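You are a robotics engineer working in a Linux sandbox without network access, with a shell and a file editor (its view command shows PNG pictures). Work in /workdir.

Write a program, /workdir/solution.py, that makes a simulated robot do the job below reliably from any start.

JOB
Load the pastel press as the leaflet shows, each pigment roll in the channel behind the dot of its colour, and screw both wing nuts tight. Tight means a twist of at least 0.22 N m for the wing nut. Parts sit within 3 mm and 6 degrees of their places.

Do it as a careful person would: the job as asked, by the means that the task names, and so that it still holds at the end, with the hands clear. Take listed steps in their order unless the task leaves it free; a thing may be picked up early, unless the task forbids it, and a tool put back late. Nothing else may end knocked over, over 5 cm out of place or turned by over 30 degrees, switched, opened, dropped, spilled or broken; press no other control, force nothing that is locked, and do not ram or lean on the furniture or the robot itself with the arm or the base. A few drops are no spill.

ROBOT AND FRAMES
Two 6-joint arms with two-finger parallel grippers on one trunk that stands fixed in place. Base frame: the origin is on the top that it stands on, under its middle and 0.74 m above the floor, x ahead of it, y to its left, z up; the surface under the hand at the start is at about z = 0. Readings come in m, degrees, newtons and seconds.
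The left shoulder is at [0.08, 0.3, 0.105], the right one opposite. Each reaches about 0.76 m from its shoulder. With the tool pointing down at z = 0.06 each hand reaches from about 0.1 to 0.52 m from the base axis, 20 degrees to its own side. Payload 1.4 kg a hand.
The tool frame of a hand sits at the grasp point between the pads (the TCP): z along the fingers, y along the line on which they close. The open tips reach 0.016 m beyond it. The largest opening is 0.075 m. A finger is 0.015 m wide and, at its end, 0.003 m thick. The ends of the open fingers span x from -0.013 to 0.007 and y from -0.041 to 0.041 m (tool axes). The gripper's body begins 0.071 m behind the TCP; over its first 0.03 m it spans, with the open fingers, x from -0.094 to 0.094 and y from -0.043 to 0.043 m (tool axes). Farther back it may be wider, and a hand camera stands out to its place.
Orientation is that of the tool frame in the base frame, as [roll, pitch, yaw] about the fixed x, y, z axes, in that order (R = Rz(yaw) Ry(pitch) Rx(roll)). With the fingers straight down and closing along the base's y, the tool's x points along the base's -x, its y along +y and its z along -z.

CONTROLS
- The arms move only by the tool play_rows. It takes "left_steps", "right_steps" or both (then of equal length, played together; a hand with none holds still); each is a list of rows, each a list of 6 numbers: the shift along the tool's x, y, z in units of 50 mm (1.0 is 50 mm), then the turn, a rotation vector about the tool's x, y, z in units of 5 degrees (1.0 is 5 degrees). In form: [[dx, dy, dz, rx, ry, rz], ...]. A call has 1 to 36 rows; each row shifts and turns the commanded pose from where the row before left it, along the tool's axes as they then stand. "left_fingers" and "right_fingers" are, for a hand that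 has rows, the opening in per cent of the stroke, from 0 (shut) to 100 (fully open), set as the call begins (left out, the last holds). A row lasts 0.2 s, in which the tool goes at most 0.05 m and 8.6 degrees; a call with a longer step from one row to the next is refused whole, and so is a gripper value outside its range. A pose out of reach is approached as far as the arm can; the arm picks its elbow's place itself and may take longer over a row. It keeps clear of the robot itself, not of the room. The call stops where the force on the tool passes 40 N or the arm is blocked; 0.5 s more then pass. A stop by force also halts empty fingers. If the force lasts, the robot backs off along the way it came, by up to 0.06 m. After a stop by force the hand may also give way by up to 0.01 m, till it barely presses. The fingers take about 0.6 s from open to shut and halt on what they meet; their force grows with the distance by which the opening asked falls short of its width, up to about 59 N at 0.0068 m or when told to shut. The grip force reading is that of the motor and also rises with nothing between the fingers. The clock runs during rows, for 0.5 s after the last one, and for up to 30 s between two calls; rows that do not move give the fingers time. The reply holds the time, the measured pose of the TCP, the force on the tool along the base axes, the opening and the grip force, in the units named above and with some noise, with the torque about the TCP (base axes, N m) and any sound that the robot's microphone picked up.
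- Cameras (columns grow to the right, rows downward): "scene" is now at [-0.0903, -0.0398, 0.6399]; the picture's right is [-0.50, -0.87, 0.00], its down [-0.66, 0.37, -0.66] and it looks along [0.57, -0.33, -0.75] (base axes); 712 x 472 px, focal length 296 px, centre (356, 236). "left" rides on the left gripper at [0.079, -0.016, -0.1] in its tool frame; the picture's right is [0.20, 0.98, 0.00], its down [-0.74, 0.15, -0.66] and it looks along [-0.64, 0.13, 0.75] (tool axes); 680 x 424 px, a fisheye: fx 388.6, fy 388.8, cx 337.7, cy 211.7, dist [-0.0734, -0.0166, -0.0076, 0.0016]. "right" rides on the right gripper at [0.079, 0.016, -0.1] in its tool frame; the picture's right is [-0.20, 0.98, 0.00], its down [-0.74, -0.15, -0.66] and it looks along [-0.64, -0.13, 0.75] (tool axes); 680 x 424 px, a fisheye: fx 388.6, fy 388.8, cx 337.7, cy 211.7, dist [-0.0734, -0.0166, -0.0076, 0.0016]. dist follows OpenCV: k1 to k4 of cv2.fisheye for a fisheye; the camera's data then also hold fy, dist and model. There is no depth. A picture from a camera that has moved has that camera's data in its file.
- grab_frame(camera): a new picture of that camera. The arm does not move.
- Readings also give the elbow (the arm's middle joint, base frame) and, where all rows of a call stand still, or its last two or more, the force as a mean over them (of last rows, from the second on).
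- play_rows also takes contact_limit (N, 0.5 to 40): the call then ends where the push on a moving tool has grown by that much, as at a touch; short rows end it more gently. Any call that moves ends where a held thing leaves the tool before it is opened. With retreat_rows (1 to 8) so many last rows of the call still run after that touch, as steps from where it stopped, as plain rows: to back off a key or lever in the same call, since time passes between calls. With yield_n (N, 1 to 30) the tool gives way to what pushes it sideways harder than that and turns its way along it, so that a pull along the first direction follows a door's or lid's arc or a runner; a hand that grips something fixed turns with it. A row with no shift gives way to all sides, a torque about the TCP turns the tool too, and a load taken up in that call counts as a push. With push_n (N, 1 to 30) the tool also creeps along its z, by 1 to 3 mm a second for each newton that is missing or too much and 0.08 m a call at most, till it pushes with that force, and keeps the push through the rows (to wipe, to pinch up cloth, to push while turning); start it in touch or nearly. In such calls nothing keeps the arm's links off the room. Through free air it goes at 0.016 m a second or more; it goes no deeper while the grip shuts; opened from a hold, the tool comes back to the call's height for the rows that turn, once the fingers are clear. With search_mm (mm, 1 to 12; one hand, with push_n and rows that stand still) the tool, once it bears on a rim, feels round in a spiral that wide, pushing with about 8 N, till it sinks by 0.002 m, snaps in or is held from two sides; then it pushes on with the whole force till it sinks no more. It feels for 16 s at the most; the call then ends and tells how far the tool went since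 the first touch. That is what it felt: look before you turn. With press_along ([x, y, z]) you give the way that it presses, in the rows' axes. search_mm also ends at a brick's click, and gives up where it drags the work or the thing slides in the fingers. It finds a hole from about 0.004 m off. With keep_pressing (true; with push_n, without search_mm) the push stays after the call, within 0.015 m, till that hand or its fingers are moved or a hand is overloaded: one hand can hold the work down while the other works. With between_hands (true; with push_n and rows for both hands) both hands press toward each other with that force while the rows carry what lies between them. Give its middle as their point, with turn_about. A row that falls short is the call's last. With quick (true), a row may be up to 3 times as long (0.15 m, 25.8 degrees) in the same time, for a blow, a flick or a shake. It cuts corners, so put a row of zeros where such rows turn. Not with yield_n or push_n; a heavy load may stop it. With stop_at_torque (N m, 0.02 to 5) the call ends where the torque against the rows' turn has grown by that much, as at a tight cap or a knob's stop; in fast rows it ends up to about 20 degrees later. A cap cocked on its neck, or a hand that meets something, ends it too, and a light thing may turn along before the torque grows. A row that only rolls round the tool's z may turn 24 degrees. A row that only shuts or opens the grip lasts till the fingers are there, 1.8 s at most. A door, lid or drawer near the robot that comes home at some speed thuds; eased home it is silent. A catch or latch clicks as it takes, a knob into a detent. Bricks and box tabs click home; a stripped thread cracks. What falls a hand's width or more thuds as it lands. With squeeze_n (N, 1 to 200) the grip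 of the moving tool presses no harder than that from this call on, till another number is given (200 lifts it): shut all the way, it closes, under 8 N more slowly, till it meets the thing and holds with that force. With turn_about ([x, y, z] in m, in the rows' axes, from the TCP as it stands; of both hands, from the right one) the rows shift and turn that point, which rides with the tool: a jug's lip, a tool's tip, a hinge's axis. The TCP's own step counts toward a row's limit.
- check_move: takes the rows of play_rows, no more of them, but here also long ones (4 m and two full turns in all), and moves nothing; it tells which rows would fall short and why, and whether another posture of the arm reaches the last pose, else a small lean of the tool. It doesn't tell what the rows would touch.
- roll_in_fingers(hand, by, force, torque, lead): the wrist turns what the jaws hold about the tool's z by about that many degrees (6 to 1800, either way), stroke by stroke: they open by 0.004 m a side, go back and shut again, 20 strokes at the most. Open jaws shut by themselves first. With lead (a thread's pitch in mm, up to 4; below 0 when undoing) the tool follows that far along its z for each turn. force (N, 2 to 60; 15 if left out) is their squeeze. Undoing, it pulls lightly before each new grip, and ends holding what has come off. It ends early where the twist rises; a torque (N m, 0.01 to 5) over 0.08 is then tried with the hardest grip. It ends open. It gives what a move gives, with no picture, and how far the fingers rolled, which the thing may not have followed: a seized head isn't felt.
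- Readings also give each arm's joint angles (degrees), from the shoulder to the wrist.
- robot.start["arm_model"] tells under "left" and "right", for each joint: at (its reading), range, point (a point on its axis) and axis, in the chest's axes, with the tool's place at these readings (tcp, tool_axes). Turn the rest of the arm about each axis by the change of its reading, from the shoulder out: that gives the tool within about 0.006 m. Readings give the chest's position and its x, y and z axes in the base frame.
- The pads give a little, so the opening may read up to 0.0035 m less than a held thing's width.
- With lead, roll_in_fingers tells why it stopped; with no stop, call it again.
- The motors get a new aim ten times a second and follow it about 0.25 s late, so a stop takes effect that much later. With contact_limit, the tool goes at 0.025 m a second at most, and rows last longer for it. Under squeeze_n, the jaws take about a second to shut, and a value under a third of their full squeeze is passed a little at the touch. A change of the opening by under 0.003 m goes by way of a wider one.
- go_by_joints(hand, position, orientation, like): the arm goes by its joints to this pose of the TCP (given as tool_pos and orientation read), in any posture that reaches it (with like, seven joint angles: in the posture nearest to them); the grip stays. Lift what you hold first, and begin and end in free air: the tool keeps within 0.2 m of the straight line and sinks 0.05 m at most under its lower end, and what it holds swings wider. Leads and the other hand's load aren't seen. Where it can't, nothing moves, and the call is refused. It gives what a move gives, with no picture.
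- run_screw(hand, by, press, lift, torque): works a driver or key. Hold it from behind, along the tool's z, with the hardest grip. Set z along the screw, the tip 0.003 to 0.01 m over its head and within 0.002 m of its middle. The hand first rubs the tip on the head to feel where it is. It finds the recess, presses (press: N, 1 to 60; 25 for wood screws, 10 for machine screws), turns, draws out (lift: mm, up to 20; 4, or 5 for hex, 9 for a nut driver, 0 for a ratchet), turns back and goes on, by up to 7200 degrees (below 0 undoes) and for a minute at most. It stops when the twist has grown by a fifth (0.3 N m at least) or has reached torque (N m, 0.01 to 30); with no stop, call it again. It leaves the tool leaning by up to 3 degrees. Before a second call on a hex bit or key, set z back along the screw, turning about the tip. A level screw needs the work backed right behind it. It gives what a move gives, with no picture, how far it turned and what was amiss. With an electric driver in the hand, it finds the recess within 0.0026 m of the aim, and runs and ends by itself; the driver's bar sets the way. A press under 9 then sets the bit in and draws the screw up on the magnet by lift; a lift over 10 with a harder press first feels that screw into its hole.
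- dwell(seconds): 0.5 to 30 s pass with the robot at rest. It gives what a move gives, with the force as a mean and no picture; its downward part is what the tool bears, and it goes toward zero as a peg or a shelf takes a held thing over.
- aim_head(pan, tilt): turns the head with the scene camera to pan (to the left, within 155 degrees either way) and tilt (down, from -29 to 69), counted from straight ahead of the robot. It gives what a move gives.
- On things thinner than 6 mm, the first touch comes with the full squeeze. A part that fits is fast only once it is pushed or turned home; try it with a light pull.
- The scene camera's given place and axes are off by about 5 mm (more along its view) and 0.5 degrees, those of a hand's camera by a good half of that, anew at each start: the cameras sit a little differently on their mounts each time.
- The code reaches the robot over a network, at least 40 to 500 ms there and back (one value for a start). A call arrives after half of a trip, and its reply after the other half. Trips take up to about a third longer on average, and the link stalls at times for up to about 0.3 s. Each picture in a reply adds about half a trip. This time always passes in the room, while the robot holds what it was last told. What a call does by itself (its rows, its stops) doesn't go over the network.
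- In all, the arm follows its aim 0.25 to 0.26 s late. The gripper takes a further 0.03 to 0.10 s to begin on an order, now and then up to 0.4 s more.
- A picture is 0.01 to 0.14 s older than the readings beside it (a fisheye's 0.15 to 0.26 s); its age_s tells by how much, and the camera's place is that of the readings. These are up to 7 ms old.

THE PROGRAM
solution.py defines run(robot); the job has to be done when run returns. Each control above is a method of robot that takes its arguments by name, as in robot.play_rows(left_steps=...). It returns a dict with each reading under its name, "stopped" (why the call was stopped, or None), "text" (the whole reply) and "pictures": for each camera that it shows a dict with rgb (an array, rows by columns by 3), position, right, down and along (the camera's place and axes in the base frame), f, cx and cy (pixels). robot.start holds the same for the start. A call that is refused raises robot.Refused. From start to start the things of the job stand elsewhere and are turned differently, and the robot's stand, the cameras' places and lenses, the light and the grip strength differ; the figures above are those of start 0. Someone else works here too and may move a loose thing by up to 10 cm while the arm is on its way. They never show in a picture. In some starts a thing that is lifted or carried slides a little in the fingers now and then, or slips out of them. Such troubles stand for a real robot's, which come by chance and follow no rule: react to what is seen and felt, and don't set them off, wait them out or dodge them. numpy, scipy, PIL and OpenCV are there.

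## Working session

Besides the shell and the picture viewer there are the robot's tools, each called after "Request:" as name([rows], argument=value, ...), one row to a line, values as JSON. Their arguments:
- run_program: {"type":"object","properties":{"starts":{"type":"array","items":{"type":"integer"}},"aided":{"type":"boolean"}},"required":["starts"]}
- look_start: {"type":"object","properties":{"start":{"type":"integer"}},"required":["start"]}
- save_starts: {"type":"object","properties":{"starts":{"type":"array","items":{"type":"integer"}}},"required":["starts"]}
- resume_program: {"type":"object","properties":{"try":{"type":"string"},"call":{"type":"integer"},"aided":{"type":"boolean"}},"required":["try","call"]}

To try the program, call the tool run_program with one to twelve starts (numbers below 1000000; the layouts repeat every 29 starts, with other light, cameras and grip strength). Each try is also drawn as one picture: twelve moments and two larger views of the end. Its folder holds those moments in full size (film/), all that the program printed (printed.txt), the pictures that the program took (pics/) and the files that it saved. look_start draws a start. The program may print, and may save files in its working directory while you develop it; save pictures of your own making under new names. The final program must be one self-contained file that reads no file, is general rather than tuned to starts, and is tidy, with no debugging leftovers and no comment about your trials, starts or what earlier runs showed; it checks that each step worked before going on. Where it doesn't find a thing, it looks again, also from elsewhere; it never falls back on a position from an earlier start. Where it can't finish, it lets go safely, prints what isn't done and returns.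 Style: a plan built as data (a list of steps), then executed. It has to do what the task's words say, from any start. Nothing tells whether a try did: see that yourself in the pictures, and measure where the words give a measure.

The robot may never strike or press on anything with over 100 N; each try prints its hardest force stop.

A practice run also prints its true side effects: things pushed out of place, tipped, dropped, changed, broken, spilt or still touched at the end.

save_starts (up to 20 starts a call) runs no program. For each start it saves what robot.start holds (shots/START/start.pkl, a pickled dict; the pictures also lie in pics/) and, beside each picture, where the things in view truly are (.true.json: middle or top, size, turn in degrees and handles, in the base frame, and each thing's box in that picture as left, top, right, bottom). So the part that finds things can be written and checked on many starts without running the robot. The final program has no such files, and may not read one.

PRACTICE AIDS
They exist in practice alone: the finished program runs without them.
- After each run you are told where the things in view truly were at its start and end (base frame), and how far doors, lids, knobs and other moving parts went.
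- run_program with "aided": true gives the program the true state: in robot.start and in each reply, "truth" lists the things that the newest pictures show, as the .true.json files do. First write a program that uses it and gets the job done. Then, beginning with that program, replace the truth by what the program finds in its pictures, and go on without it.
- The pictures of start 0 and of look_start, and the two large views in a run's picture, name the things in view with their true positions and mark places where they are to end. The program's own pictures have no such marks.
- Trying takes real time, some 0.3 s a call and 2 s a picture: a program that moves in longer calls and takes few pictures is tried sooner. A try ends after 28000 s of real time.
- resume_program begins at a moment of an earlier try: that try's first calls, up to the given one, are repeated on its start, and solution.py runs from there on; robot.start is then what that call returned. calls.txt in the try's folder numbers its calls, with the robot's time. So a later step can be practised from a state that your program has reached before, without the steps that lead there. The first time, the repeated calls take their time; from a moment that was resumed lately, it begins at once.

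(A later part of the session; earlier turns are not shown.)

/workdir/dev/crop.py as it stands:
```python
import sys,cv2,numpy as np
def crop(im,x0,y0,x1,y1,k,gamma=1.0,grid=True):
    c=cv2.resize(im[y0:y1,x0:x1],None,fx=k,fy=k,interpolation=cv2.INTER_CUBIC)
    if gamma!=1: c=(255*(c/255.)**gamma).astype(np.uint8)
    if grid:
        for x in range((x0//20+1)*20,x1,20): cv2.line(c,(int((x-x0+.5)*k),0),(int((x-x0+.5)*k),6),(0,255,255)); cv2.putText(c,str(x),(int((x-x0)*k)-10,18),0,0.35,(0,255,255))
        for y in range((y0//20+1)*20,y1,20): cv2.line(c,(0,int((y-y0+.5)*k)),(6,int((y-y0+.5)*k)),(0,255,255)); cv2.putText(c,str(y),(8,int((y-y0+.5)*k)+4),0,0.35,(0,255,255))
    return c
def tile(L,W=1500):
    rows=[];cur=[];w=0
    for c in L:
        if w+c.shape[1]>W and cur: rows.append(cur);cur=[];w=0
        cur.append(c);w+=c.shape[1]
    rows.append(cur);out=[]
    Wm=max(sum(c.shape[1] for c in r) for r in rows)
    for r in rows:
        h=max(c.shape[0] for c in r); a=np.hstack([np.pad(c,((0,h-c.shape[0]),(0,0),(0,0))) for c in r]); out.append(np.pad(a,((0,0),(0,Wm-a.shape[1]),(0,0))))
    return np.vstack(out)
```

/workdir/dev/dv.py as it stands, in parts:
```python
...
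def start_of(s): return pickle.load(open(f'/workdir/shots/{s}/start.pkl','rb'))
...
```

```bash
cd /workdir; cat src/60_job.py src/65_parts.py
```

```text
# ----------------------------------------------------------------------------------- the bench

LEAFLET = ("sheet", "stand")
LEAFLET_PLAY = 30 * MM   # the leaflet is pushed no more once its middle has moved this far


def leaning(hand, point, heading, least=0, opening=OPEN, margin=12 * MM):
    """The most upright pose of the tool at a point that the arm can take, if there is any."""
    for lean in np.arange(least, 70, 3) * DEG:
        target = pose(pointing(heading, lean), point)
        if hand.gap(target, opening) > margin:
            return target


def beyond_board(point):
    """How far a point in the press's axes lies outside the board's edge; below zero inside it."""
    return float(np.max(np.abs(point[:2]) - BOARD_HALF))


class Job:
    """The robot, its working hand, and what is known of the things on the table."""

    def __init__(self, robot):
        self.robot, self.room, self.hand = robot, Room(), None
        self.board_seen = self.leaflet = self.first_leaflet = self.holding = self.held = None
        self.lower = Mould("lower mould", lower_outline, "white", LOWER_HEIGHT, LOWER_SEAT, 0.12)
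        self.upper = Mould("upper mould", upper_outline, "steel", UPPER_HEIGHT, LOWER_SEAT + LOWER_HEIGHT, 0.22)
        self.rolls = [Roll(colour) for colour in ("red", "yellow", "blue")]
        self.nuts = [Nut("first wing nut"), Nut("second wing nut")]
        self.parts = [self.lower, self.upper, *self.rolls, *self.nuts]
        self.channels = {}

    def press(self):
        return self.hand.calibration.press()

    def place(self, part):
        return self.hand.tool() @ self.held if part is self.holding else self.press() @ part.spot

    def note(self, part, place):
        if part is self.holding:
            self.held = inverse(self.hand.tool()) @ place
        else:
            part.spot = None if place is None else inverse(self.press()) @ place
        self.furnish()

    def hold(self, part, held):
        """Take note that the fingers hold a part, which has this pose in the tool's axes."""
        if part is not self.holding:
            self.hand.carry(part.mass, apply(held, part.middle))
        self.holding, self.held, self.hand.held = part, held, moved_balls(held, part.balls())
        self.furnish()

    def release(self):
        part, place = self.holding, self.holding and self.place(self.holding)
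        self.holding, self.hand.held = None, np.zeros((0, 4))
        self.hand.carry(0.0)
        if part:
            self.note(part, place)

    def furnish(self):
        """Enter the board, the press, the tray, the leaflet and the parts in the room."""
        press = self.press()
        boxes = {"board": ((-380, -150, 0), (380, 150, 10)), "cleats": ((-111, -67.5, 0), (111, 55.5, 18)),
                 "bed": ((-95, -52, 0), (95, 40, BED_TOP / MM)), "tray": ((TRAY[0], TRAY[2], 0), (TRAY[1], TRAY[3], 18))}
        for name, corners in boxes.items():
            self.room.put(name, press, *corners)
        for end in (-1, 1):
            self.room.put(("stud", end), press @ shift(end * STUD_X), (-4, -4, 0), (4, 4, STUD_TOP / MM))
        if self.leaflet is not None:
            self.room.put("sheet", press @ self.leaflet @ pose(about_x(SHEET_SLANT)), (-210, 0, -6), (210, SHEET_HEIGHT, 0))
            self.room.put("stand", press @ self.leaflet, (-210, 0, 0), (210, 193, 4))
        for part in self.parts:
            self.room.remove(part.name)
            if part.spot is not None and part is not self.holding:
                self.room.put(part.name, self.place(part), part.low, part.high)

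    def head_view(self, pan, tilt):
        reply = self.robot.aim_head(pan=float(pan / DEG), tilt=float(tilt / DEG))
        view = View(self.robot.grab_frame(camera="scene")["pictures"]["scene"])
        for side in ("left", "right"):
            arm = Arm(self.robot.start, side)
            hide_balls(view, arm_balls(arm, arm.solve(read_tool(reply, side))[0], hand_balls(side, 75)))
        return view

    def screen(self, view, target=None):
        """Tell a view which parts may hide the target."""
        view.blocks = [(self.place(part), (part.low - 1.2) * MM, (part.high + 1.2) * MM)
                       for part in self.parts if part.spot is not None and part is not target]

    def fix(self, view):
        """Improve the calibration with what the view shows of the press; tells whether it showed."""
        calibration = self.hand.calibration
        doubt = calibration.press_doubt()
        draws, tries = (9000, 8) if np.trace(doubt[:3, :3]) > (10 * MM) ** 2 else (300, 2)
        self.screen(view)
        fit = search_edges(view, press_outline, self.press(), 2 * doubt, draws, tries)
        DEV(self, None, "  fix", fit=fit, by=untwist(inverse(self.press()) @ fit.place))
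        if fit.share < 0.6 or fit.count < 40:
            return False
        calibration.see_press(inverse(view.pose) @ fit.place, fit.noise())
        view.pose = calibration.camera()
        self.furnish()
        return True

    def look(self):
        view = self.hand.look()
        self.fix(view)
        return view

    def track(self, part, view, doubt, draws=600):
        """Find a part in a view near where it is expected; tells whether it showed."""
        self.screen(view, part)
        fit = search_edges(view, part.shape, self.place(part), doubt, draws, 3)
        DEV(self, view, "track " + part.name, [(part.shape, fit.place)], fit=fit, by=untwist(inverse(self.place(part)) @ fit.place), part=part)
        if part.shows_in(fit):
            self.note(part, fit.place)
        return part.shows_in(fit)

    def discover(self, part, view, masks):
        """Search all of a view for a part, on the board or beside it."""
        self.screen(view, part)
        others = [self.place(other)[:3, 3] for other in self.parts if other.spot is not None and other is not part]
        fits = [fit for fit in part.search(view, masks) if part.shows_in(fit)
                and beyond_board(apply(inverse(self.press()), fit.place[:3, 3])) < 0.12
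                and all(np.linalg.norm(fit.place[:3, 3] - other) > 13 * MM for other in others)]
        if fits:
            fit = max(fits, key=lambda fit: (fit.share - 0.45) * np.sqrt(fit.count))
            DEV(self, view, "found " + part.name, [(part.shape, fit.place)], fit=fit, part=part)
            self.note(part, fit.place)


def find_press(job):
    for pan in (-15, 10, -45, 40):
        fit = find_board(job.head_view(pan * DEG, 50 * DEG))
        if fit.share > 0.55 and fit.count > 120:
            job.board_seen = fit.place
            side = "left" if fit.place[1, 3] > 0 else "right"
            job.hand = Hand(job.robot, side, job.room, flat_pose(*fit.place[:2, 3], yaw_of(fit.place)))
            return job.furnish()
    raise Trouble("the work board does not show")


def perch(job, swing):
    """Lift the hand above everything and swing the arm towards the robot's middle."""
    hand, options = job.hand, []
    start, goal = hand.joints(), np.array([-swing if hand.side == "left" else swing, -18, 74, 82, 90, 0]) * DEG
    for dodge in np.array([0, -5, 5, -10, 10]) * DEG:
        high = np.append(start[0] + dodge, goal[1:])
        path = [start] + hand.joint_line(start, high) + hand.joint_line(high, goal)
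        options.append((min(hand.spare(path, 15 * MM), 0) - abs(dodge) / (3 * DEG) * MM, dodge, path))
    hand.run(max(options)[2])


def see_leaflet(job, pan):
    """Search the head camera's picture for the leaflet; tells whether it showed beyond doubt."""
    view = job.head_view(pan, 52 * DEG)
    fit = find_leaflet(view)
    DEV(job, view, "leaflet", [(leaflet_outline, fit.place)], fit=fit)
    if fit.share < 0.85 or fit.count < 55:
        return False
    job.leaflet = job.first_leaflet = inverse(job.board_seen) @ fit.place
    job.furnish()
    return True


def locate_leaflet(job):
    see_leaflet(job, -35 * DEG)
    for swing, pan in ((35, -35), (0, -15), (35, -60), (0, 30)):
        perch(job, swing)
        if see_leaflet(job, pan * DEG):
            return
    if job.leaflet is None:
        raise Trouble("the leaflet does not show")


def make_way(job, targets):
    """Where the arm would brush the leaflet at these poses, slide the leaflet's near end back a little."""
    hand, middle = job.hand, np.array([0, 0.0965, 0])
    links = np.vstack([hand.body(hand.arm.solve(target)[0]) for target in targets])

    def clear():
        return job.room.gap(links, [name for name in job.room.boxes if name not in LEAFLET]) > 10 * MM

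    def moved():
        return np.linalg.norm(apply(job.leaflet, middle) - apply(job.first_leaflet, middle))
    if clear() or moved() > LEAFLET_PLAY:
        return False
    sheet = job.press() @ job.leaflet
    back, near = yaw_of(sheet) + np.pi / 2, np.sign(apply(inverse(sheet), (*hand.arm.foot, 0))[0])
    options = []
    for x, lean, roll in grid((190, 170, 140, 110), (15, 30), (-90, 90)):
        R = pointing(back, lean * DEG, roll * DEG)
        touch = pose(R, apply(sheet, on_leaflet(near * x, 65)[0] * MM) - R @ (0, 0, 0.016))
        line = [shift(*about_z(back) @ (depth * MM, 0, 0)) @ touch for depth in (-35, 15, 25, 35, 45, 55, 65, 75)]
        room = min(hand.gap(line[0], 0), *(hand.gap(target, 0, LEAFLET) for target in line[:5]))
        options.append((min(room, 15 * MM) + x * 1e-5, len(options), line))
    room, _, line = max(options)
    DEV(job, None, "push", options=[round(o[0] / MM) for o in options])
    if room < 5 * MM:
        return False
    hand.go(line[0], 0, 25 * MM)
    for target in line[1:]:
        if clear() or moved() > LEAFLET_PLAY or hand.gap(target, 0, LEAFLET) < 3 * MM:
            break
        hand.move(target, 5 * MM, free=False)
        view = job.head_view(np.arctan2(sheet[1, 3], sheet[0, 3]), 52 * DEG)
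        fit = search_edges(view, leaflet_outline, job.board_seen @ job.leaflet, spread([6, 9, 1], [0.3, 0.3, 2]))
        job.leaflet = inverse(job.board_seen) @ fit.place
        job.furnish()
        DEV(job, view, "pushed", [(leaflet_outline, fit.place)], fit=fit, gap=job.room.gap(links, [name for name in job.room.boxes if name not in LEAFLET]), moved=moved())
    hand.move(line[0], free=False)
    return True


def calibrate(job):
    """Look at the press from several sides, and at the hand's own fingers."""
    hand, views, fixed = job.hand, [], 0
    calibration = hand.calibration
    stations = [(0, 5, 0.05, 0.14), (-45, 15, 0.04, 0.13), (40, 15, 0.04, 0.13), (-20, 30, 0.02, 0.125), (0, 0, 0.09, 0.12),
                (20, 25, 0.05, 0.15), (-30, 5, 0.07, 0.13), (0, 20, 0.07, 0.16), (15, 5, 0.07, 0.13)]
    for turn, lean, back, height in stations:
        centre = job.press()[:3, 3]
        heading = hand.bearing(centre) + turn * DEG
        target = leaning(hand, centre + about_z(heading) @ (-back, 0, height), heading, lean)
        if target is None or fixed >= 5:
            continue
        hand.go(target, OPEN, 25 * MM if fixed else 45 * MM)
        views.append(hand.look())
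        fixed += job.fix(views[-1])
        DEV(job, views[-1], "cal", [(press_outline, job.press())], fixed=fixed)
        if len(views) == 3:
            blend = View(job.robot.start["pictures"][hand.side])
            blend.channels, blend.pose = np.mean([view.channels for view in views], 0), calibration.mount
            fit = search_edges(blend, fingers_outline(OPEN), np.eye(4), spread([3] * 3, [0.25] * 3))
            if fit.share > 0.5:
                calibration.see_fingers(inverse(calibration.mount) @ fit.place, fit.noise())
    if fixed < 4:
        raise Trouble("the hand's camera does not make out the press")




# ------------------------------------------------------------------- finding and picking parts

def look_at(job, point, distance, turn=0.0):
    """Bring the hand's camera to see a point just clear of the fingertips, from as near as it can."""
    hand, seat = job.hand, job.hand.calibration.seat()
    ray = about_y(10 * DEG) @ unit(-seat[:3, 3])
    for further, swing, lean in sorted(grid(np.arange(8) * 0.03, (0, -20, 20), (10, 0, 20, 30, 40)),
                                       key=lambda row: row[0] * 400 + abs(row[1]) + abs(row[2] - 10) / 2):
        R = pointing(hand.bearing(point) + turn + swing * DEG, lean * DEG)
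        target = pose(R, point - R @ (seat[:3, 3] + (distance + further) * ray))
        if hand.gap(target, OPEN) > 18 * MM:
            hand.go(target, OPEN)
            return job.look()


def survey(job, turn=0.0):
    """Look over the bench, stretch by stretch, till no part is missing."""
    stretches = [(-230, -20), (260, -15), (-130, -130), (-280, 70), (-330, -100), (120, 20), (290, -70), (-60, 100),
                 (100, -140), (350, 70), (-400, 0), (-200, -190), (0, 0), (400, -80), (230, 140)]
    for x, y in stretches:
        missing = [part for part in job.parts if part.spot is None]
        if not missing:
            return
        view = look_at(job, apply(job.press(), (x * MM, y * MM, 0.02)), 0.27, turn)
        if view is not None:
            masks = colour_masks(view, job.press())
            DEV(job, view, "survey")
            for part in missing:
                job.discover(part, view, masks)


def locate(job, part):
    """Look for a part from close by where it was last seen; if it is not there, look everywhere."""
    for turn in np.array([0, 25, -25, 12]) * DEG:
        if part.spot is None:
            survey(job, turn)
        if part.spot is None:
            continue
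        view = look_at(job, apply(job.place(part), part.middle), 0.21, turn)
        if view is not None and job.track(part, view, part.LYING):
            return
        job.note(part, None)
        if view is not None:
            job.discover(part, view, colour_masks(view, job.press()))
    raise Trouble(f"the {part.name} does not show")


def close_in(job, part, target, heights, opening):
    """Come down over a part by stages, measuring it anew at each; `target` gives the pose for its place."""
    hand, doubt = job.hand, part.LYING
    for height in heights:
        hand.go(raised(target(job.place(part)), height), opening, 15 * MM)
        before = job.place(part)
        if not job.track(part, job.look(), doubt) or np.linalg.norm((job.place(part) - before)[:3, 3]) > 20 * MM:
            raise Trouble(f"the {part.name} is not where it was seen")
        doubt = part.LYING / 6


def pick(job, part, target, heights):
    """Grip a part at the pose that `target` gives for its place, and lift it."""
    hand = job.hand
    close_in(job, part, target, heights, part.OPENING)
    grasp = target(job.place(part))
    hand.move(raised(grasp, 3 * MM), 5 * MM)
    hand.arrive(grasp, 0.8 * MM)
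    DEV(job, None, "at " + part.name, miss=hand.miss(grasp))
    hand.grip(0, 6, part.SQUEEZE)
    if abs(hand.opening() - part.WIDTH) > 3.5 * MM:
        raise Trouble(f"the fingers did not close on the {part.name}")
    held = inverse(hand.tool()) @ job.place(part)
    job.hold(part, shift(y=-apply(held, part.middle)[1]) @ held)
    hand.move(raised(hand.tool(), 30 * MM), 8 * MM)
    check_hold(job, hand.look())


def check_hold(job, view):
    """Measure how the held part sits in the fingers."""
    part = job.holding
    if abs(job.hand.opening() - part.WIDTH) > 3.5 * MM:
        raise Trouble(f"the {part.name} has left the fingers")
    if not job.track(part, view, part.HELD, 300) and not job.track(part, view, 12 * part.HELD, 2000):
        raise Trouble(f"the {part.name} does not sit in the fingers as it should")
    job.hold(part, job.held)


def let_go(job, opening, lift=35 * MM):
    """Take the load off the arm, open the fingers and rise."""
    hand = job.hand
    job.release()
    hand.run([hand.joints()], free=False)
    hand.grip(opening, 3)
    hand.move(raised(hand.tool(), lift), 8 * MM)
```

```bash
cd /workdir; cat src/70_moulds.py dev/lab.py dev/dv.py dev/dbg.py dev/plan.py
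```

```text
# -------------------------------------------------------------------------------------- moulds

HOOK = np.array([4.4, 0, 13.4]) * MM    # the point of the shut fingers that goes into a mould's hole
HOOK_FORCE = 3.5                        # N


def facing_out(hand, place):
    """A part's place, turned end for end if that makes its x axis point away from the arm's foot."""
    return place @ flat_pose(0, 0, np.pi * (np.cos(yaw_of(place) - hand.bearing(place[:3, 3])) < 0))


def mould_grasps(job, mould):
    """The tool poses, in the mould's axes, with which the arm can set it on the studs; the best first."""
    hand, grasps = job.hand, []
    seat = facing_out(hand, raised(job.press(), mould.seat))
    for along, lean in grid((-30, -15, 0), np.arange(5, 50, 5), 0)[:, :2]:
        grasp = shift(along * MM) @ tips_down(lean * DEG, 3.5 * MM)
        if all(hand.gap(raised(seat, rise) @ grasp, OPEN, LEAFLET + (mould.name,)) > 0
               for rise in (0, STUD_TOP + 18 * MM - mould.seat)):
            grasps.append((abs(lean - 27) + abs(along + 15) / 3, len(grasps), grasp))
    return [grasp for _, _, grasp in sorted(grasps)]


def grasp_for(job, mould, place, grasps, ignore=LEAFLET):
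    """The first of the grasps that the arm can take, and lift from, with the mould at that place."""
    hand, place = job.hand, facing_out(job.hand, place)
    for grasp in grasps:
        further = shift(*about_z(hand.bearing(place[:3, 3])) @ (6 * MM, 0, 45 * MM))
        if hand.reach(further @ place @ grasp) is not None and hand.gap(place @ grasp, OPEN, ignore + (mould.name,)) > 0:
            return grasp


def hook_axes(job, mould, hole, near=None):
    """How to hold the tool with its tip in a hole: (turn from the bearing, lean, roll), or None."""
    options = grid((0, -15, 15), np.arange(35, 66, 5), (0, -25, 25, -45, 45)) * DEG
    costs = np.abs(options - (np.array([0, 30 * DEG, 0]) if near is None else near)) @ (1, 2, 0.6)
    for axes in options[np.argsort(costs)[:None if near is None else 6]]:
        if job.hand.gap(hook_pose(job.hand, hole + 3 * MM * UP, axes), 0, LEAFLET + (mould.name,)) > 6 * MM:
            return axes


def hook_pose(hand, point, axes):
    R = pointing(hand.bearing(point) + axes[0], *axes[1:])
    return pose(R, point - R @ HOOK)


def pulled_places(job, mould, end, direction):
    """Where the mould gets to, step by step, as the hole at one end is moved in a straight line."""
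    place, step, trail = levelled(job.place(mould)), 10 * MM, 0.107
    rim = np.vstack([grid(np.linspace(-83, 83, 12), (-29, 29), 0), grid((-83, 83), (-10, 10), 0)])
    rim = np.column_stack([rim, np.zeros(len(rim))]) * MM
    on_table = place[2, 3] < 3 * MM and tilt_of(job.place(mould)) < 3 * DEG
    ignore = ("table", mould.name) + (() if on_table else ("board",))
    hole, yaw, to_press = apply(place, (end * STUD_X, 0, 0)), yaw_of(place), inverse(job.press())
    hole[2] = 5 * MM if on_table else 13 * MM
    least_gap = min(8 * MM, job.room.gap(moved_balls(flat_pose(*place[:2, 3], yaw, hole[2]), rim), ignore) - MM)
    overhangs = [max(-15 * MM, beyond_board(apply(to_press, point)) + MM) for point in (hole, place[:3, 3])]
    for _ in range(22):
        hole, yaw = hole + about_z(direction) @ (step, 0, 0), yaw + end * np.sin(direction - yaw) * step / trail
        place = flat_pose(*hole[:2], yaw, hole[2]) @ shift(-end * STUD_X)
        if job.room.gap(moved_balls(place, rim), ignore) < least_gap:
            return
        if not on_table and any(beyond_board(apply(to_press, point)) > most for point, most in zip((hole, place[:3, 3]), overhangs)):
            return
        yield raised(place, -3 * MM - 2 * MM * on_table)


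def awkwardness(hand, place):
    """How far out a mould lies, with what its lying crosswise costs in reach."""
    crosswise = abs(np.sin(yaw_of(place) - hand.bearing(place[:3, 3])))
    return np.linalg.norm(place[:2, 3] - hand.arm.foot) + 0.16 * crosswise ** 2


def plan_pull(job, mould, grasps):
    """The end to hook and the tool's poses for the shortest pull that brings the mould within grasp."""
    hand, options = job.hand, []
    for end in (-1, 1):
        top = (end * STUD_X, 0, mould.height)
        hole = apply(job.place(mould), top)
        first = hook_axes(job, mould, hole)
        for direction in np.arange(0, 360, 15) * DEG if first is not None else ():
            axes, poses, easy = first, [hook_pose(hand, hole, first)], 0
            for place in pulled_places(job, mould, end, direction):
                point = np.append(apply(place, top)[:2], hole[2])
                axes = hook_axes(job, mould, point, axes)
                if axes is None or easy == 3:
                    break
                poses = poses + [hook_pose(hand, point, axes)]
                easy = easy + 1 if grasp_for(job, mould, place, grasps[::2]) is not None else 0
                cost = len(poses) * 0.001 + 0.002 * first[1] / DEG - 0.08 * easy + awkwardness(hand, place) * (1 if easy else 3)
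                options.append((cost, len(options), end, first, poses, place))
    if not options:
        raise Trouble(f"the {mould.name} is out of the arm's reach")
    DEV(job, None, "pull plan", cost=min(options)[0], end=min(options)[2], axes=min(options)[3] / DEG, steps=len(min(options)[4]))
    return min(options)[2:]


def pull_closer(job, mould, grasps):
    """Hook a fingertip into one of the mould's holes and draw it to where it can be grasped."""
    hand = job.hand
    end, axes, poses, _ = plan_pull(job, mould, grasps)
    make_way(job, poses[::3])

    def target(place):
        return hook_pose(hand, apply(place, (end * STUD_X, 0, mould.height)), axes)
    close_in(job, mould, target, (35 * MM, 14 * MM), 0)
    start = target(job.place(mould))
    hand.arrive(raised(start, 6 * MM), 0.8 * MM, HOOK)
    DEV(job, None, "over hole", miss=hand.miss(raised(start, 6 * MM), HOOK))
    hand.move(start, 2 * MM, free=False)
    hand.carry(-HOOK_FORCE / 9.81, HOOK)
    hand.run([hand.arm.solve(start)[0]] * 2, free=False)
    DEV(job, hand.look(), "hooked", [(mould.shape, job.place(mould))], miss=hand.miss(start, HOOK), F=hand.force())
    poses = [shift(*(start - poses[0])[:3, 3]) @ target for target in poses]
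    hand.run([hand.arm.solve(between(a, b, part))[0] for a, b in zip(poses, poses[1:]) for part in (0.5, 1)], free=False)
    DEV(job, hand.look(), "pulled", miss=hand.miss(poses[-1], HOOK), F=hand.force())
    job.note(mould, _)
    hand.carry(0.0)
    hand.run([hand.joints()], free=False)
    hand.move(raised(hand.tool(), 30 * MM), 6 * MM)


def fetch_mould(job, mould):
    grasps = mould_grasps(job, mould)
    for _ in range(5):
        locate(job, mould)
        grasp = grasp_for(job, mould, job.place(mould), grasps, ())
        if grasp is None:
            grasp = grasp_for(job, mould, job.place(mould), grasps)
        if grasp is not None:
            job.note(mould, facing_out(job.hand, job.place(mould)))
            make_way(job, [job.place(mould) @ grasp])
            return pick(job, mould, lambda place: place @ grasp, (45 * MM, 22 * MM))
        pull_closer(job, mould, grasps)
    raise Trouble(f"the {mould.name} cannot be brought within grasp")


def fit_mould(job, mould):
    """Fetch a mould and lower it over the studs."""
    hand = job.hand
    fetch_mould(job, mould)

    def at(height, aside=0.0):
        return facing_out(hand, job.press()) @ shift(0, aside, height) @ inverse(job.held)
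    for aside in sorted((-55 * MM, 55 * MM), key=lambda y: -hand.gap(at(STUD_TOP + 18 * MM, y)))[:1]:
        if hand.gap(at(STUD_TOP + 18 * MM, aside)) > 8 * MM:
            hand.go(at(STUD_TOP + 18 * MM, aside), margin=15 * MM)
            check_hold(job, job.look())
    hand.go(at(STUD_TOP + 12 * MM), margin=15 * MM)
    check_hold(job, job.look())
    for attempt in range(4):
        for _ in range(3):
            hand.arrive(at(STUD_TOP + 3.5 * MM), 0.6 * MM, job.held[:3, 3])
            check_hold(job, job.look())
            off = apply(inverse(facing_out(hand, job.press())) @ job.place(mould), grid((-STUD_X, STUD_X), 0, 0))
            DEV(job, None, "over studs", off=off / MM)
            if np.abs(off[:, :2] - ((-STUD_X, 0), (STUD_X, 0))).max() < 0.9 * MM:
                break
        hand.move(at(STUD_TOP - 14 * MM), 2 * MM, free=False)
        DEV(job, None, "threading", now=untwist(inverse(facing_out(hand, job.press())) @ job.place(mould)), F=hand.force())
        if apply(job.place(mould), grid((-STUD_X, STUD_X), 0, 0))[:, 2].max() < STUD_TOP - 6 * MM:
            break
        hand.move(at(STUD_TOP + 8 * MM), 3 * MM, free=False)
    else:
        raise Trouble(f"the {mould.name} does not go onto the studs")
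    hand.move(at(mould.seat - 4 * MM), 3 * MM, free=False)
    DEV(job, None, "down", now=untwist(inverse(facing_out(hand, job.press())) @ job.place(mould)), F=hand.force())
    let_go(job, OPEN, 45 * MM)
    job.note(mould, raised(job.press(), mould.seat))
    if not job.track(mould, job.look(), spread([2, 2, 4], [2, 2, 2])):
        raise Trouble(f"the {mould.name} does not show in the press")
    DEV(job, None, "seated", spot=untwist(mould.spot))
    job.note(mould, raised(job.press(), mould.seat))
    mould.fitted = True


"""dev harness: call counting, logging, checkpoints"""
import dv
from dv import *
import time,re
RUN=os.path.basename(os.getcwd()); START=int(re.search(r'start(\d+)',RUN).group(1)) if 'start' in RUN else -1
LOG=open('log.txt','a',buffering=1) if START>=0 else sys.stdout
def log(*a): print(*a,file=LOG)
class Spy:
    def __init__(s,robot,n=0): s.r=robot; s.n=n; s.start=robot.start; s.Refused=robot.Refused; s.truth={}; s.note(robot.start)
    def note(s,r):
        for t in r.get('truth') or []: s.truth.setdefault(t['name'],[])
        names={t['name'] for t in r.get('truth') or []}
        for n in names: s.truth[n]=[t for t in r['truth'] if t['name']==n]
    def __getattr__(s,k):
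        if k.startswith('__') or k=='r': raise AttributeError(k)
        f=getattr(s.r,k)
        def g(**kw):
            s.n+=1; r=f(**kw); s.note(r)
            if r.get('stopped'): log('   STOP',s.n,r['stopped'])
            for l in r.get('text','').split('\n'):
                if k!='grab_frame' and l and not re.match(r'(time_s|left|right|chest|head)',l): log('   text',s.n,l)
            return r
        return g
    def __getstate__(s): return {}
def save(name,robot,*things):
    os.makedirs('/workdir/ck',exist_ok=True); pickle.dump((robot.n,robot.truth,things),open(f'/workdir/ck/{START}_{name}.pkl','wb')); log('CHECKPOINT',name,robot.n); print('ck',name,robot.n)
def restore(name,robot):
    n,truth,things=pickle.load(open(f'/workdir/ck/{START}_{name}.pkl','rb')); spy=Spy(robot,n); spy.truth={**truth,**spy.truth}
    for t in things:
        if hasattr(t,'robot'): t.robot=spy
    return (spy,*things)
def shot(robot,view,items,tag=''):
    os.makedirs('dbg',exist_ok=True); cv2.imwrite(f'dbg/{robot.n:04d}{tag}.jpg',draw(view,items,k=2,full=True,gamma=.8),[1,80])
def keep(robot,view,**kw):
    os.makedirs('views',exist_ok=True); d={k:v for k,v in view.__dict__.items() if k not in('channels','edge_distances')}; pickle.dump((d,kw),open(f'views/{robot.n:04d}.pkl','wb'))
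def load_view(f):
    d,kw=pickle.load(open(f,'rb')); v=View(dict(rgb=d['rgb'],right=[1,0,0],down=[0,1,0],along=[0,0,1],position=[0,0,0],f=1,cx=0,cy=0)); v.__dict__.update(d); return v,kw
def true_place(t,dz): return flat_pose(*t['centre'][:2],t['yaw']*DEG,t['centre'][2]-dz)
NAMES={'lower mould':'lower mould','upper mould':'steel-backed upper mould','red roll':'red pigment roll','blue roll':'blue pigment roll','yellow roll':'yellow pigment roll','first wing nut':'wing nut','second wing nut':'wing nut'}
def _dev(job,view,tag,items=(),**kw):
    r=job.robot; f=kw.pop('fit',None); part=kw.pop('part',None)
    for k in ('by','miss','now','spot'):
        if k in kw: kw[k]=np.r_[kw[k][:3]/MM,kw[k][3:]/DEG]
    if part is not None and 'press work board' in r.truth and NAMES[part.name] in r.truth:
        b=r.truth['press work board'][0]; C=job.press()@inverse(flat_pose(*b['centre'][:2],b['yaw']*DEG)); c=apply(f.place,part.middle)
        kw['true']=min([(apply(C,t['centre'])-c)/MM for t in r.truth[NAMES[part.name]]],key=np.linalg.norm)
    log(r.n,tag,*([f'share {f.share:.2f} n {f.count}'] if f else []),*[f'{k}='+(np.array2string(np.asarray(v,float),precision=1 if k in('by','miss','now','spot','true','F','off') else 3,separator=' ').replace('\n','') if not isinstance(v,str) else v) for k,v in kw.items()])
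    if view is not None:
        shot(r,view,items,tag.replace(' ','_')); keep(r,view,tag=tag,truth=r.truth,press=job.press() if job.hand else None,leaflet=job.leaflet,items=[p for _,p in items])
dv.DEV=_dev
def status(hand,T,tag=''):
    log(tag,hand.robot.n,'miss',hand.miss(T,(0,0,0),np.r_[[1/MM]*3,[1/DEG]*3]),'F',hand.force(),hand.torque(),'load',round(hand.load,3),'open',hand.opening())
def truth_place(job,name,k=0,t=None):
    """true place (underside origin) in the calibrated frame"""
    T=job.robot.truth; b=T['press work board'][0]; B=flat_pose(*b['centre'][:2],b['yaw']*DEG)
    t=t or (T[name][k] if name in T else [t for t in truth_of(START%29) if t['name']==name][k])
    return job.press()@inverse(B)@true_place(t,t['size'][2]/2)
def block(v,place,h): v.blocks.append((place,np.array([-.0845,-.0305,-.0015]),np.array([.0845,.0305,h+.0015])))
def find(job,shape,T,D,tag='',draws=1500,v=None):
    v=v or job.hand.look(); f=search_edges(v,shape,T,D,draws); _dev(job,v,tag,[(shape,f.place)],fit=f,moved=six(inverse(T)@f.place).round(1)); return f.place
"""dev helpers"""
import sys,glob,pickle,json,os
sys.path.insert(0,'/workdir/dev')
from crop import crop,tile
def source(): return ''.join(open(f).read() for f in sorted(glob.glob('/workdir/src/*.py')))
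exec(compile(source(),'/workdir/dev/_all.py','exec'))
open('/workdir/dev/_all.py','w').write(source())
def DEV(*a,**k): pass
np.set_printoptions(suppress=True,linewidth=200,precision=2)
def draw(view,items,k=2,margin=15,gamma=.7,full=False,text=None):
    im=cv2.resize((255*(view.rgb[...,::-1]/255.)**gamma).astype(np.uint8),None,fx=k,fy=k,interpolation=cv2.INTER_CUBIC); A=[]
    for (shape,place),col in zip(items,[(255,0,255),(0,255,0),(0,128,255),(255,255,0)]*5):
        _,uv,_,_=seen_edges(view,shape,place); A.append(uv)
        for u in uv: cv2.circle(im,tuple(((u+.5)*k).astype(int)),1,col,-1)
    uv=np.vstack(A) if A else []
    if not full and len(uv):
        lo=(np.clip(uv.min(0)-margin,0,[view.width,view.height])*k).astype(int); hi=(np.clip(uv.max(0)+margin,0,[view.width,view.height])*k).astype(int)
        im=im[lo[1]:hi[1],lo[0]:hi[0]].copy()
    if text: cv2.putText(im,text,(3,13),0,0.45,(0,255,255),1)
    return im
def start_of(s): return pickle.load(open(f'/workdir/shots/{s}/start.pkl','rb'))
def truth_of(s):
    T={}
    for c in ['scene','left','right']:
        for t in json.load(open(f'/workdir/shots/{s}/pics/000_{c}.true.json'))['things']: T[(t['name'],tuple(t['centre']))]=t
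    return list(T.values())
def six(T): u=untwist(T); return np.r_[u[:3]/MM,u[3:]/DEG]
import sys,glob,cv2,numpy as np
sys.path.insert(0,'/workdir/dev')
from crop import tile
# dbg.py glob scale [x0 y0 x1 y1 in original px]
fs=sum([sorted(glob.glob(g)) for g in sys.argv[1].split(',')],[]); k=float(sys.argv[2]); L=[]
for f in fs:
    im=cv2.imread(f); s=im.shape[1]/680
    if len(sys.argv)>3: x0,y0,x1,y1=[int(float(a)*s) for a in sys.argv[3:7]]; im=im[y0:y1,x0:x1]
    im=cv2.resize(im,None,fx=k/s,fy=k/s,interpolation=cv2.INTER_AREA if k<s else cv2.INTER_CUBIC); cv2.putText(im,f.split('start')[-1].replace('/dbg','').replace('/pics','')[:-4],(3,im.shape[0]-5),0,.45,(0,255,255),1); L.append(im)
cv2.imwrite('/workdir/v/a.png',tile(L,1900))
from lab import *
def mock(s):
    st=start_of(s); T=truth_of(s); b=[t for t in T if t['name']=='press work board']
    b=b[0] if b else dict(centre=[.45,-.257,.011],yaw=135)
    class R: start=st; n=0; truth={}
    job=Job(R); press=flat_pose(*b['centre'][:2],b['yaw']*DEG); job.hand=Hand(R,'left' if press[1,3]>0 else 'right',job.room,press)
    k=0
    for t in T:
        P=flat_pose(*t['centre'][:2],t['yaw']*DEG,t['centre'][2])
        if t['name']=='leaflet': job.leaflet=job.first_leaflet=inverse(press)@flat_pose(*t['centre'][:2],t['yaw']*DEG)@shift(0,-.0965)
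        for p in job.parts:
            if NAMES[p.name]==t['name'] and p.spot is None: p.spot=inverse(press)@P@shift(*-p.middle); break
    job.furnish(); return job
if __name__=='__main__':
  dv.DEV=lambda *a,**k:None
  ims=[]
  for s in eval(sys.argv[1]):
    job=mock(s); hand=job.hand; foot=hand.arm.foot; im=np.full((380,380,3),255,np.uint8); k=620; c=apply(job.press(),(-.15,0,0))
    def px(p): return (int(190-(p[1]-c[1])*k),int(190-(p[0]-c[0])*k))
    def box(P,a,b,col,w=1): cv2.polylines(im,[np.array([px(p) for p in apply(P,[(-a,-b,0),(a,-b,0),(a,b,0),(-a,b,0)])])],True,col,w,cv2.LINE_AA)
    for r in (.5,.6,.7): cv2.circle(im,px(foot),int(r*k),(200,200,200),1)
    box(job.press(),.38,.15,(0,0,0)); box(job.press()@shift(0,-.006),.111,.061,(0,0,0)); line=f'{s:2d}'
    for m,col in ((job.lower,(0,160,0)),(job.upper,(160,0,160))):
        t0=time.time(); G=mould_grasps(job,m); box(job.place(m),.083,.029,col,2); line+=f' | {m.name[:5]} {len(G)} grasps:'
        for n in range(4):
            g=grasp_for(job,m,job.place(m),G)
            if g is not None: line+=f" grasp lean {np.arccos(-g[2,2])/DEG:.0f} sheet {hand.gap(facing_out(hand,job.place(m))@g,OPEN,[x for x in job.room.boxes if x not in LEAFLET])/MM:.0f}"; break
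            try: end,axes,poses,place=plan_pull(job,m,G)
            except Trouble as e: line+=' '+str(e); break
            line+=f' pull {len(poses)-1}cm {(axes/DEG).round().astype(int)} sheet {min(hand.gap(p,0,[x for x in job.room.boxes if x not in LEAFLET]) for p in poses)/MM:.0f}'; job.note(m,place); box(place,.083,.029,col); cv2.arrowedLine(im,px(apply(poses[0],HOOK)),px(apply(poses[-1],HOOK)),(0,0,255),1,cv2.LINE_AA)
        line+=f' ({time.time()-t0:.0f}s)'; job.note(m,raised(job.press(),m.seat))
    print(line,flush=True); cv2.putText(im,str(s),(5,20),0,.7,(0,0,0),2); ims.append(im)
  cv2.imwrite(sys.argv[2],tile(ims,1900))
```

```bash
cd /workdir; for s in 117 138 135; do echo == $s; cat runs/022_start$s/log.txt | cut -c1-200; done; cat runs/022_start138/calls.txt | cut -c1-200; ls runs/022_start138 runs/022_start138/*/
```

```text
== 117
4 leaflet share 0.69 n 116
7 leaflet share 0.95 n 73
9   fix share 0.91 n 283 by=[ 2.5 12.  -8.7  2.1 -2.  -4.1]
9 cal fixed=1.
11   fix share 0.90 n 311 by=[-1.   2.   0.7 -0.4  0.  -0.1]
11 cal fixed=2.
13   fix share 0.85 n 314 by=[-0.9 -2.7 -0.1  0.2 -0.1 -0.1]
13 cal fixed=3.
15   fix share 0.90 n 206 by=[-1.8 -0.7  0.5  0.1  0.2 -0.2]
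15 cal fixed=4.
17   fix share 0.89 n 225 by=[-1.3  0.2  0.4  0.   0.1 -0. ]
17 cal fixed=5.
19   fix share 0.72 n 15 by=[ 1.4 -0.1 -0.6  0.1 -0.1  0. ]
19 survey
19 found lower mould share 0.59 n 241 true=[-4.5  1.5  0.9]
19 found upper mould share 0.83 n 169 true=[-0.6  3.   0.4]
21   fix share 0.87 n 282 by=[-1.5 -3.6 -0.7 -0.3 -0.1  0. ]
21 survey
21 found red roll share 0.90 n 58 true=[-1.3 -1.   5.5]
21 found blue roll share 0.97 n 56 true=[ 4.3 -1.7 -1.6]
21 found first wing nut share 0.92 n 81 true=[ 0.6 -5.3  2.2]
21 found second wing nut share 0.92 n 79 true=[-3.4 -5.6  4.6]
23   fix share 0.92 n 93 by=[ 2.4 -0.1 -0.5 -0.1 -0.2 -0. ]
23 survey
25   fix share 0.00 n 0 by=[0. 0. 0. 0. 0. 0.]
25 survey
27   fix share 0.00 n 0 by=[0. 0. 0. 0. 0. 0.]
27 survey
29   fix share 0.87 n 185 by=[-1.  -0.7  1.3 -0.1  0.2  0.1]
29 survey
31   fix share 0.92 n 197 by=[ 2.4 -1.  -0.8 -0.2 -0.2  0. ]
31 survey
33   fix share 0.88 n 249 by=[-1.   0.9 -0.8  0.3  0.2 -0. ]
33 survey
35   fix share 0.93 n 310 by=[ 1.2  1.2 -0.4 -0.1 -0.2  0.1]
35 survey
37   fix share 0.88 n 162 by=[ 1.5 -2.4 -0.3 -0.2 -0.2  0.1]
37 survey
37 found yellow roll share 0.95 n 51 true=[ 4.3 -1.2 -3.3]
== 138
4 leaflet share 0.96 n 97
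   STOP 5 stopped in row 10 (right hand): the force on the tool passed its limit at 40 N (the readings are from after the stop); the commanded pose is now the measured one
   text 5 the right forearm leant on something, up to 6 N
   text 5 stops so far: 1, the hardest at 40 N
   text 5 stopped in row 10 (right hand): the force on the tool passed its limit at 40 N (the readings are from after the stop); the commanded pose is now the measured one
== 135
4 leaflet share 0.98 n 180
7 leaflet share 0.98 n 180
9   fix share 0.89 n 280 by=[ 2.8  4.8  0.  -1.1 -0.5 -0.3]
9 cal fixed=1.
11   fix share 0.86 n 281 by=[ 3.3  0.9  0.5 -0.3  0.1 -0.1]
11 cal fixed=2.
13   fix share 0.93 n 274 by=[-1.   0.9  0.2  0.4 -0.1 -0.2]
13 cal fixed=3.
15   fix share 0.88 n 194 by=[-2.5  0.7  0.5 -0.1  0.1  0.3]
15 cal fixed=4.
17   fix share 0.90 n 294 by=[ 0.2  1.5  0.4  0.2 -0.1 -0.2]
17 cal fixed=5.
19   fix share 0.00 n 0 by=[0. 0. 0. 0. 0. 0.]
19 survey
19 found lower mould share 0.73 n 280 true=[-1.6 -4.1  4.5]
19 found upper mould share 0.89 n 177 true=[-1.8 -0.   4.5]
21   fix share 0.82 n 118 by=[-2.3  4.8  5.6  0.7  0.3  0.1]
21 survey
21 found red roll share 0.64 n 56 true=[-6.9  6.1  6.7]
21 found blue roll share 0.97 n 55 true=[-1.7  3.5  3.4]
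21 found first wing nut share 0.94 n 61 true=[-2.7  0.4  4.9]
21 found second wing nut share 0.88 n 68 true=[-0.4  0.3  4.4]
23   fix share 0.87 n 146 by=[ 0.4  1.3 -2.4 -0.3 -0.   0. ]
23 survey
25   fix share 0.00 n 0 by=[0. 0. 0. 0. 0. 0.]
25 survey
27   fix share 0.00 n 0 by=[0. 0. 0. 0. 0. 0.]
27 survey
29   fix share 0.92 n 214 by=[-2.3  0.1  0.2  0.3  0.2 -0. ]
29 survey
31   fix share 0.87 n 33 by=[-0.8  0.4  1.1  0.3  0.2  0. ]
31 survey
31 found yellow roll share 0.96 n 30 true=[-1.1  5.7  3.4]
1 1.3 s aim_head
2 1.6 s grab_frame
3 4.1 s aim_head
4 4.5 s grab_frame
5 8.4 s play_rows
runs/022_start138:
calls.txt
dbg
film
film.png
log.txt
pics
printed.txt
solution.py
views

runs/022_start138/dbg/:
0004leaflet.jpg

runs/022_start138/film/:
00_0s.png
01_0s.png
02_2s.png
03_2s.png
04_2s.png
05_2s.png
06_4s.png
07_4s.png
08_4s.png
09_4s.png
10_9s.png
11_9s.png

runs/022_start138/pics/:
000_left.json
000_left.png
000_right.json
000_right.png
000_scene.json
000_scene.png
002_scene.json
002_scene.png
004_scene.json
004_scene.png

runs/022_start138/views/:
0004.pkl
```

View /workdir/runs/022_start138/film.png

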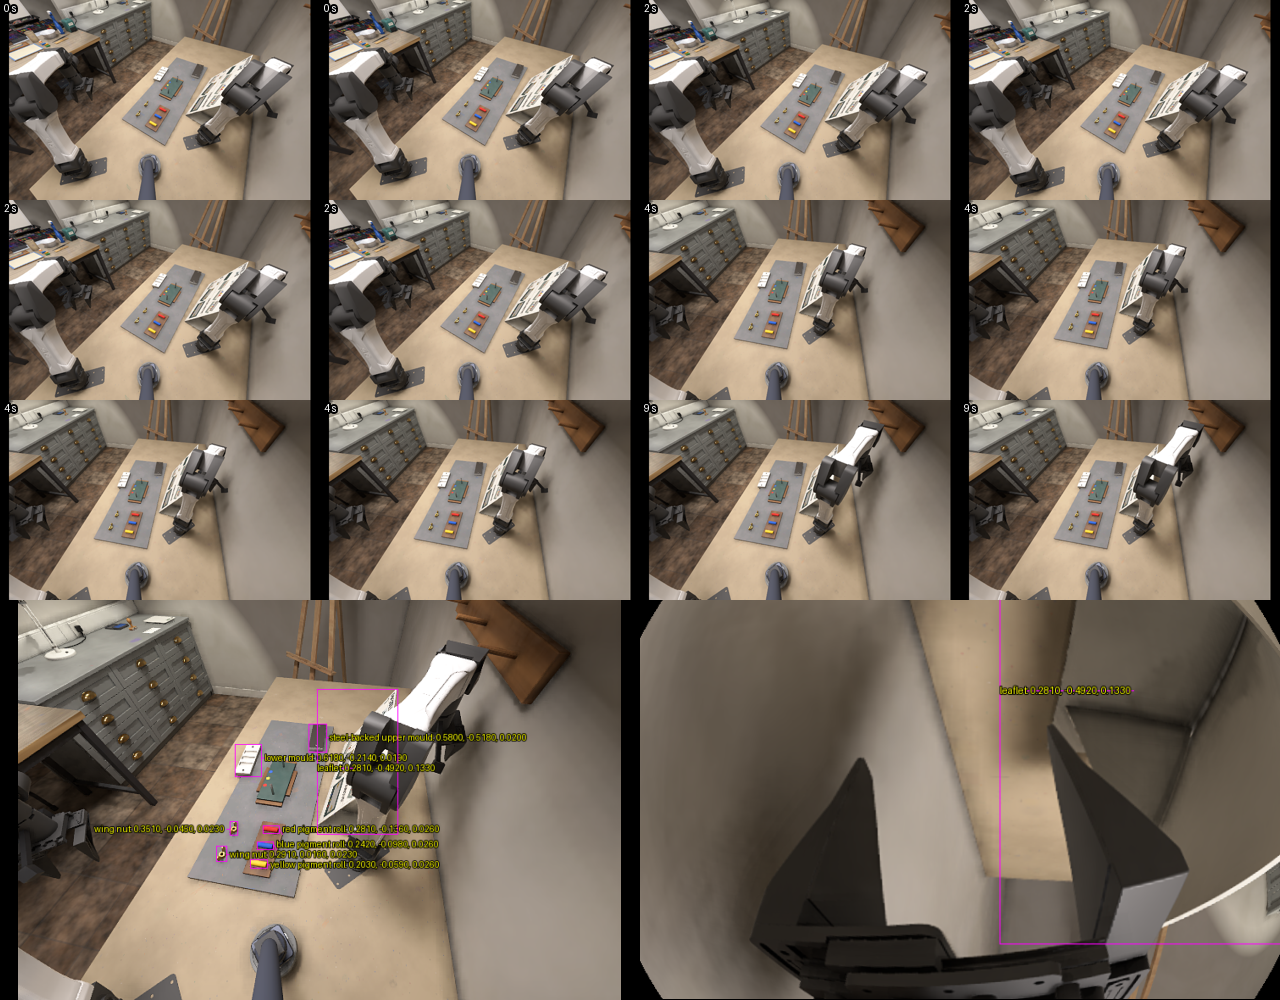

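```bash
cd /workdir; python3 -c "
import cv2,numpy as np
a=cv2.imread('runs/022_start138/film/09_4s.png'); b=cv2.imread('runs/022_start138/film/11_9s.png'); print(a.shape)
f=lambda im: cv2.resize(im[0:300,280:640],None,fx=2.5,fy=2.5,interpolation=cv2.INTER_CUBIC)
cv2.imwrite('v/a.png',np.hstack([f(a),f(b)]))"; cat runs/022_start138/printed.txt | tail -5; python3 - <<'E'
import sys; sys.path.insert(0,'/workdir/dev')
from dv import *
for s in range(29):
    st=start_of(s); print(s,st['right_joint angles'],st['right_tool_pos'],st['left_joint angles'],st['left_tool_pos'])
E
```

```text
(400, 640, 3)
    self._take(self.robot.play_rows(**{self.side + "_steps": rows[first:first + 36]}, **options))
    ~~~~~~~~~~^^^^^^^^^^^^^^^^^^^^^^^^^^^^^^^^^^^^^^^^^^^^^^^^^^^^^^^^^^^^^^^^^^^^^^^^^^^^^^^^^^^
  File "/workdir/dev/_all.py", line 1105, in _take
    raise Trouble(f"the arm stopped ({reply['stopped']})")
dv.Trouble: the arm stopped (stopped in row 10 (right hand): the force on the tool passed its limit at 40 N (the readings are from after the stop); the commanded pose is now the measured one)
0 [0.4, 25.9, 0.0, 73.3, 82.3, 89.1, 0.2] [0.3967, -0.2945, 0.1234] [0.5, 25.1, 0.0, 75.4, 79.9, 89.3, 0.7] [0.3977, 0.2943, 0.1181]
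1 [0.4, 25.9, 0.0, 73.0, 83.1, 89.4, 0.8] [0.3946, -0.2948, 0.1256] [0.5, 25.2, 0.0, 74.9, 80.3, 89.7, 0.7] [0.3984, 0.2958, 0.1198]
2 [0.5, 26.0, 0.0, 73.8, 81.3, 89.4, 0.7] [0.3987, -0.2948, 0.1205] [0.5, 25.1, 0.0, 76.1, 79.2, 89.3, 0.6] [0.3984, 0.2942, 0.1153]
3 [0.4, 25.9, 0.0, 73.8, 81.4, 89.2, -0.7] [0.3983, -0.296, 0.1211] [0.5, 25.1, 0.0, 75.6, 79.6, 89.3, 0.6] [0.3987, 0.2948, 0.1178]
4 [0.5, 26.1, 0.0, 73.6, 81.4, 89.6, 0.5] [0.3995, -0.2957, 0.1207] [0.4, 25.1, 0.0, 75.9, 79.4, 89.3, 0.6] [0.3979, 0.2948, 0.1159]
5 [0.5, 25.8, 0.0, 73.7, 81.4, 89.4, -0.5] [0.3987, -0.2956, 0.122] [0.5, 25.0, 0.0, 75.7, 79.8, 89.3, 0.7] [0.3972, 0.2944, 0.1177]
6 [0.5, 25.7, 0.0, 73.9, 81.2, 89.5, 0.7] [0.3987, -0.2951, 0.1218] [0.5, 25.0, 0.0, 77.4, 78.0, 89.4, 0.7] [0.3982, 0.2949, 0.1105]
7 [0.5, 26.0, 0.0, 73.8, 81.3, 90.1, 0.8] [0.3986, -0.2964, 0.1203] [0.5, 25.1, 0.0, 76.0, 79.2, 89.5, 0.7] [0.3985, 0.2947, 0.1156]
8 [0.5, 26.1, 0.0, 73.6, 81.3, 89.4, 0.7] [0.3993, -0.2947, 0.1205] [0.4, 25.1, 0.0, 76.2, 80.0, 89.3, 0.6] [0.3942, 0.2948, 0.1156]
9 [0.0, 25.0, 0.0, 73.8, 81.2, 90.4, -0.3] [0.3989, -0.301, 0.1256] [0.5, 25.0, 0.0, 75.8, 79.4, 89.3, 0.7] [0.399, 0.2945, 0.1172]
10 [0.4, 25.9, 0.0, 73.8, 81.1, 89.4, 0.2] [0.3995, -0.2957, 0.1205] [0.6, 25.0, 0.0, 76.2, 79.2, 89.5, 0.7] [0.3981, 0.2947, 0.1156]
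11 [-0.2, 24.8, 0.0, 73.4, 81.3, 89.8, -0.2] [0.3998, -0.3007, 0.1283] [0.6, 25.3, 0.0, 73.5, 81.7, 89.3, 0.7] [0.3978, 0.2941, 0.1255]
12 [0.5, 26.0, 0.0, 73.2, 82.6, 89.3, 0.6] [0.396, -0.2943, 0.1238] [0.5, 25.0, 0.0, 75.5, 79.9, 89.4, 0.7] [0.3979, 0.2948, 0.1185]
13 [0.5, 26.0, 0.0, 73.6, 81.6, 89.4, 0.6] [0.3979, -0.2948, 0.1211] [0.5, 25.1, 0.0, 75.9, 79.4, 89.3, 0.7] [0.3986, 0.2943, 0.1164]
14 [0.4, 25.6, 0.0, 73.8, 82.1, 89.3, 0.6] [0.3955, -0.295, 0.1233] [0.6, 25.2, 0.0, 75.5, 80.1, 89.3, 0.6] [0.3969, 0.2942, 0.1177]
15 [0.5, 25.9, 0.0, 73.6, 81.5, 89.5, 0.6] [0.3989, -0.295, 0.1217] [0.5, 25.2, 0.0, 75.6, 81.2, 89.5, 0.7] [0.3918, 0.2947, 0.1188]
16 [-15.8, 2.8, 0.0, 100.4, 76.2, 89.7, -15.8] [0.2929, -0.3774, 0.1304] [0.5, 25.4, 0.0, 73.4, 81.6, 89.3, 0.6] [0.3985, 0.2947, 0.1257]
17 [0.5, 25.3, 0.0, 72.8, 83.5, 89.2, -0.7] [0.3932, -0.2956, 0.13] [0.5, 25.1, 0.0, 76.2, 78.9, 89.3, 0.6] [0.3991, 0.2943, 0.1151]
18 [0.5, 26.0, 0.0, 73.7, 81.4, 89.4, 0.5] [0.3992, -0.2945, 0.1205] [0.5, 25.0, 0.0, 76.1, 79.2, 89.4, 0.6] [0.3981, 0.2945, 0.1157]
19 [0.5, 25.2, 0.0, 73.6, 81.4, 89.4, 0.7] [0.3986, -0.2947, 0.1255] [0.5, 25.3, 0.0, 72.8, 82.3, 89.4, 0.6] [0.3981, 0.2948, 0.1287]
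20 [0.5, 26.1, 0.0, 73.6, 81.7, 89.4, 0.6] [0.3981, -0.2952, 0.1211] [0.5, 25.1, 0.0, 76.0, 79.2, 89.4, 0.7] [0.3985, 0.2949, 0.1158]
21 [0.6, 26.0, 0.0, 73.6, 81.5, 89.4, 0.5] [0.3982, -0.2944, 0.1208] [0.5, 25.1, 0.0, 76.4, 78.5, 89.3, 0.6] [0.4, 0.2945, 0.1138]
22 [-66.1, -1.6, 0.0, 106.6, 73.7, 90.4, -66.1] [0.1246, -0.5475, 0.1228] [0.5, 25.2, 0.0, 75.4, 79.5, 89.5, 0.6] [0.3999, 0.2949, 0.1178]
23 [0.5, 26.1, 0.0, 73.6, 81.5, 89.5, 0.6] [0.3985, -0.2951, 0.1208] [0.5, 25.2, 0.0, 76.1, 79.6, 89.3, 0.6] [0.3964, 0.2943, 0.1151]
24 [-15.5, 3.3, 0.0, 100.5, 76.1, 89.8, -14.6] [0.2934, -0.376, 0.1281] [0.5, 25.2, 0.0, 73.9, 81.2, 89.4, 0.5] [0.3986, 0.2947, 0.1245]
25 [-0.1, 25.7, 0.0, 73.7, 81.6, 90.4, -0.2] [0.3981, -0.3023, 0.1226] [0.5, 25.0, 0.0, 75.7, 80.6, 89.5, 0.6] [0.3939, 0.2951, 0.1185]
26 [0.5, 25.2, 0.0, 73.6, 81.8, 89.3, 0.7] [0.3967, -0.2945, 0.1259] [0.5, 25.1, 0.0, 74.8, 82.0, 89.7, 0.6] [0.392, 0.2956, 0.1226]
27 [0.5, 25.7, 0.0, 73.9, 80.8, 89.2, 0.6] [0.4004, -0.2941, 0.1216] [0.5, 25.0, 0.0, 77.6, 77.6, 89.3, 0.6] [0.3989, 0.2946, 0.1094]
28 [-0.1, 25.3, 0.0, 71.9, 83.7, 90.5, -0.2] [0.3959, -0.3019, 0.1334] [0.5, 25.2, 0.0, 73.7, 81.7, 89.5, 0.6] [0.3973, 0.2951, 0.1257]
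```

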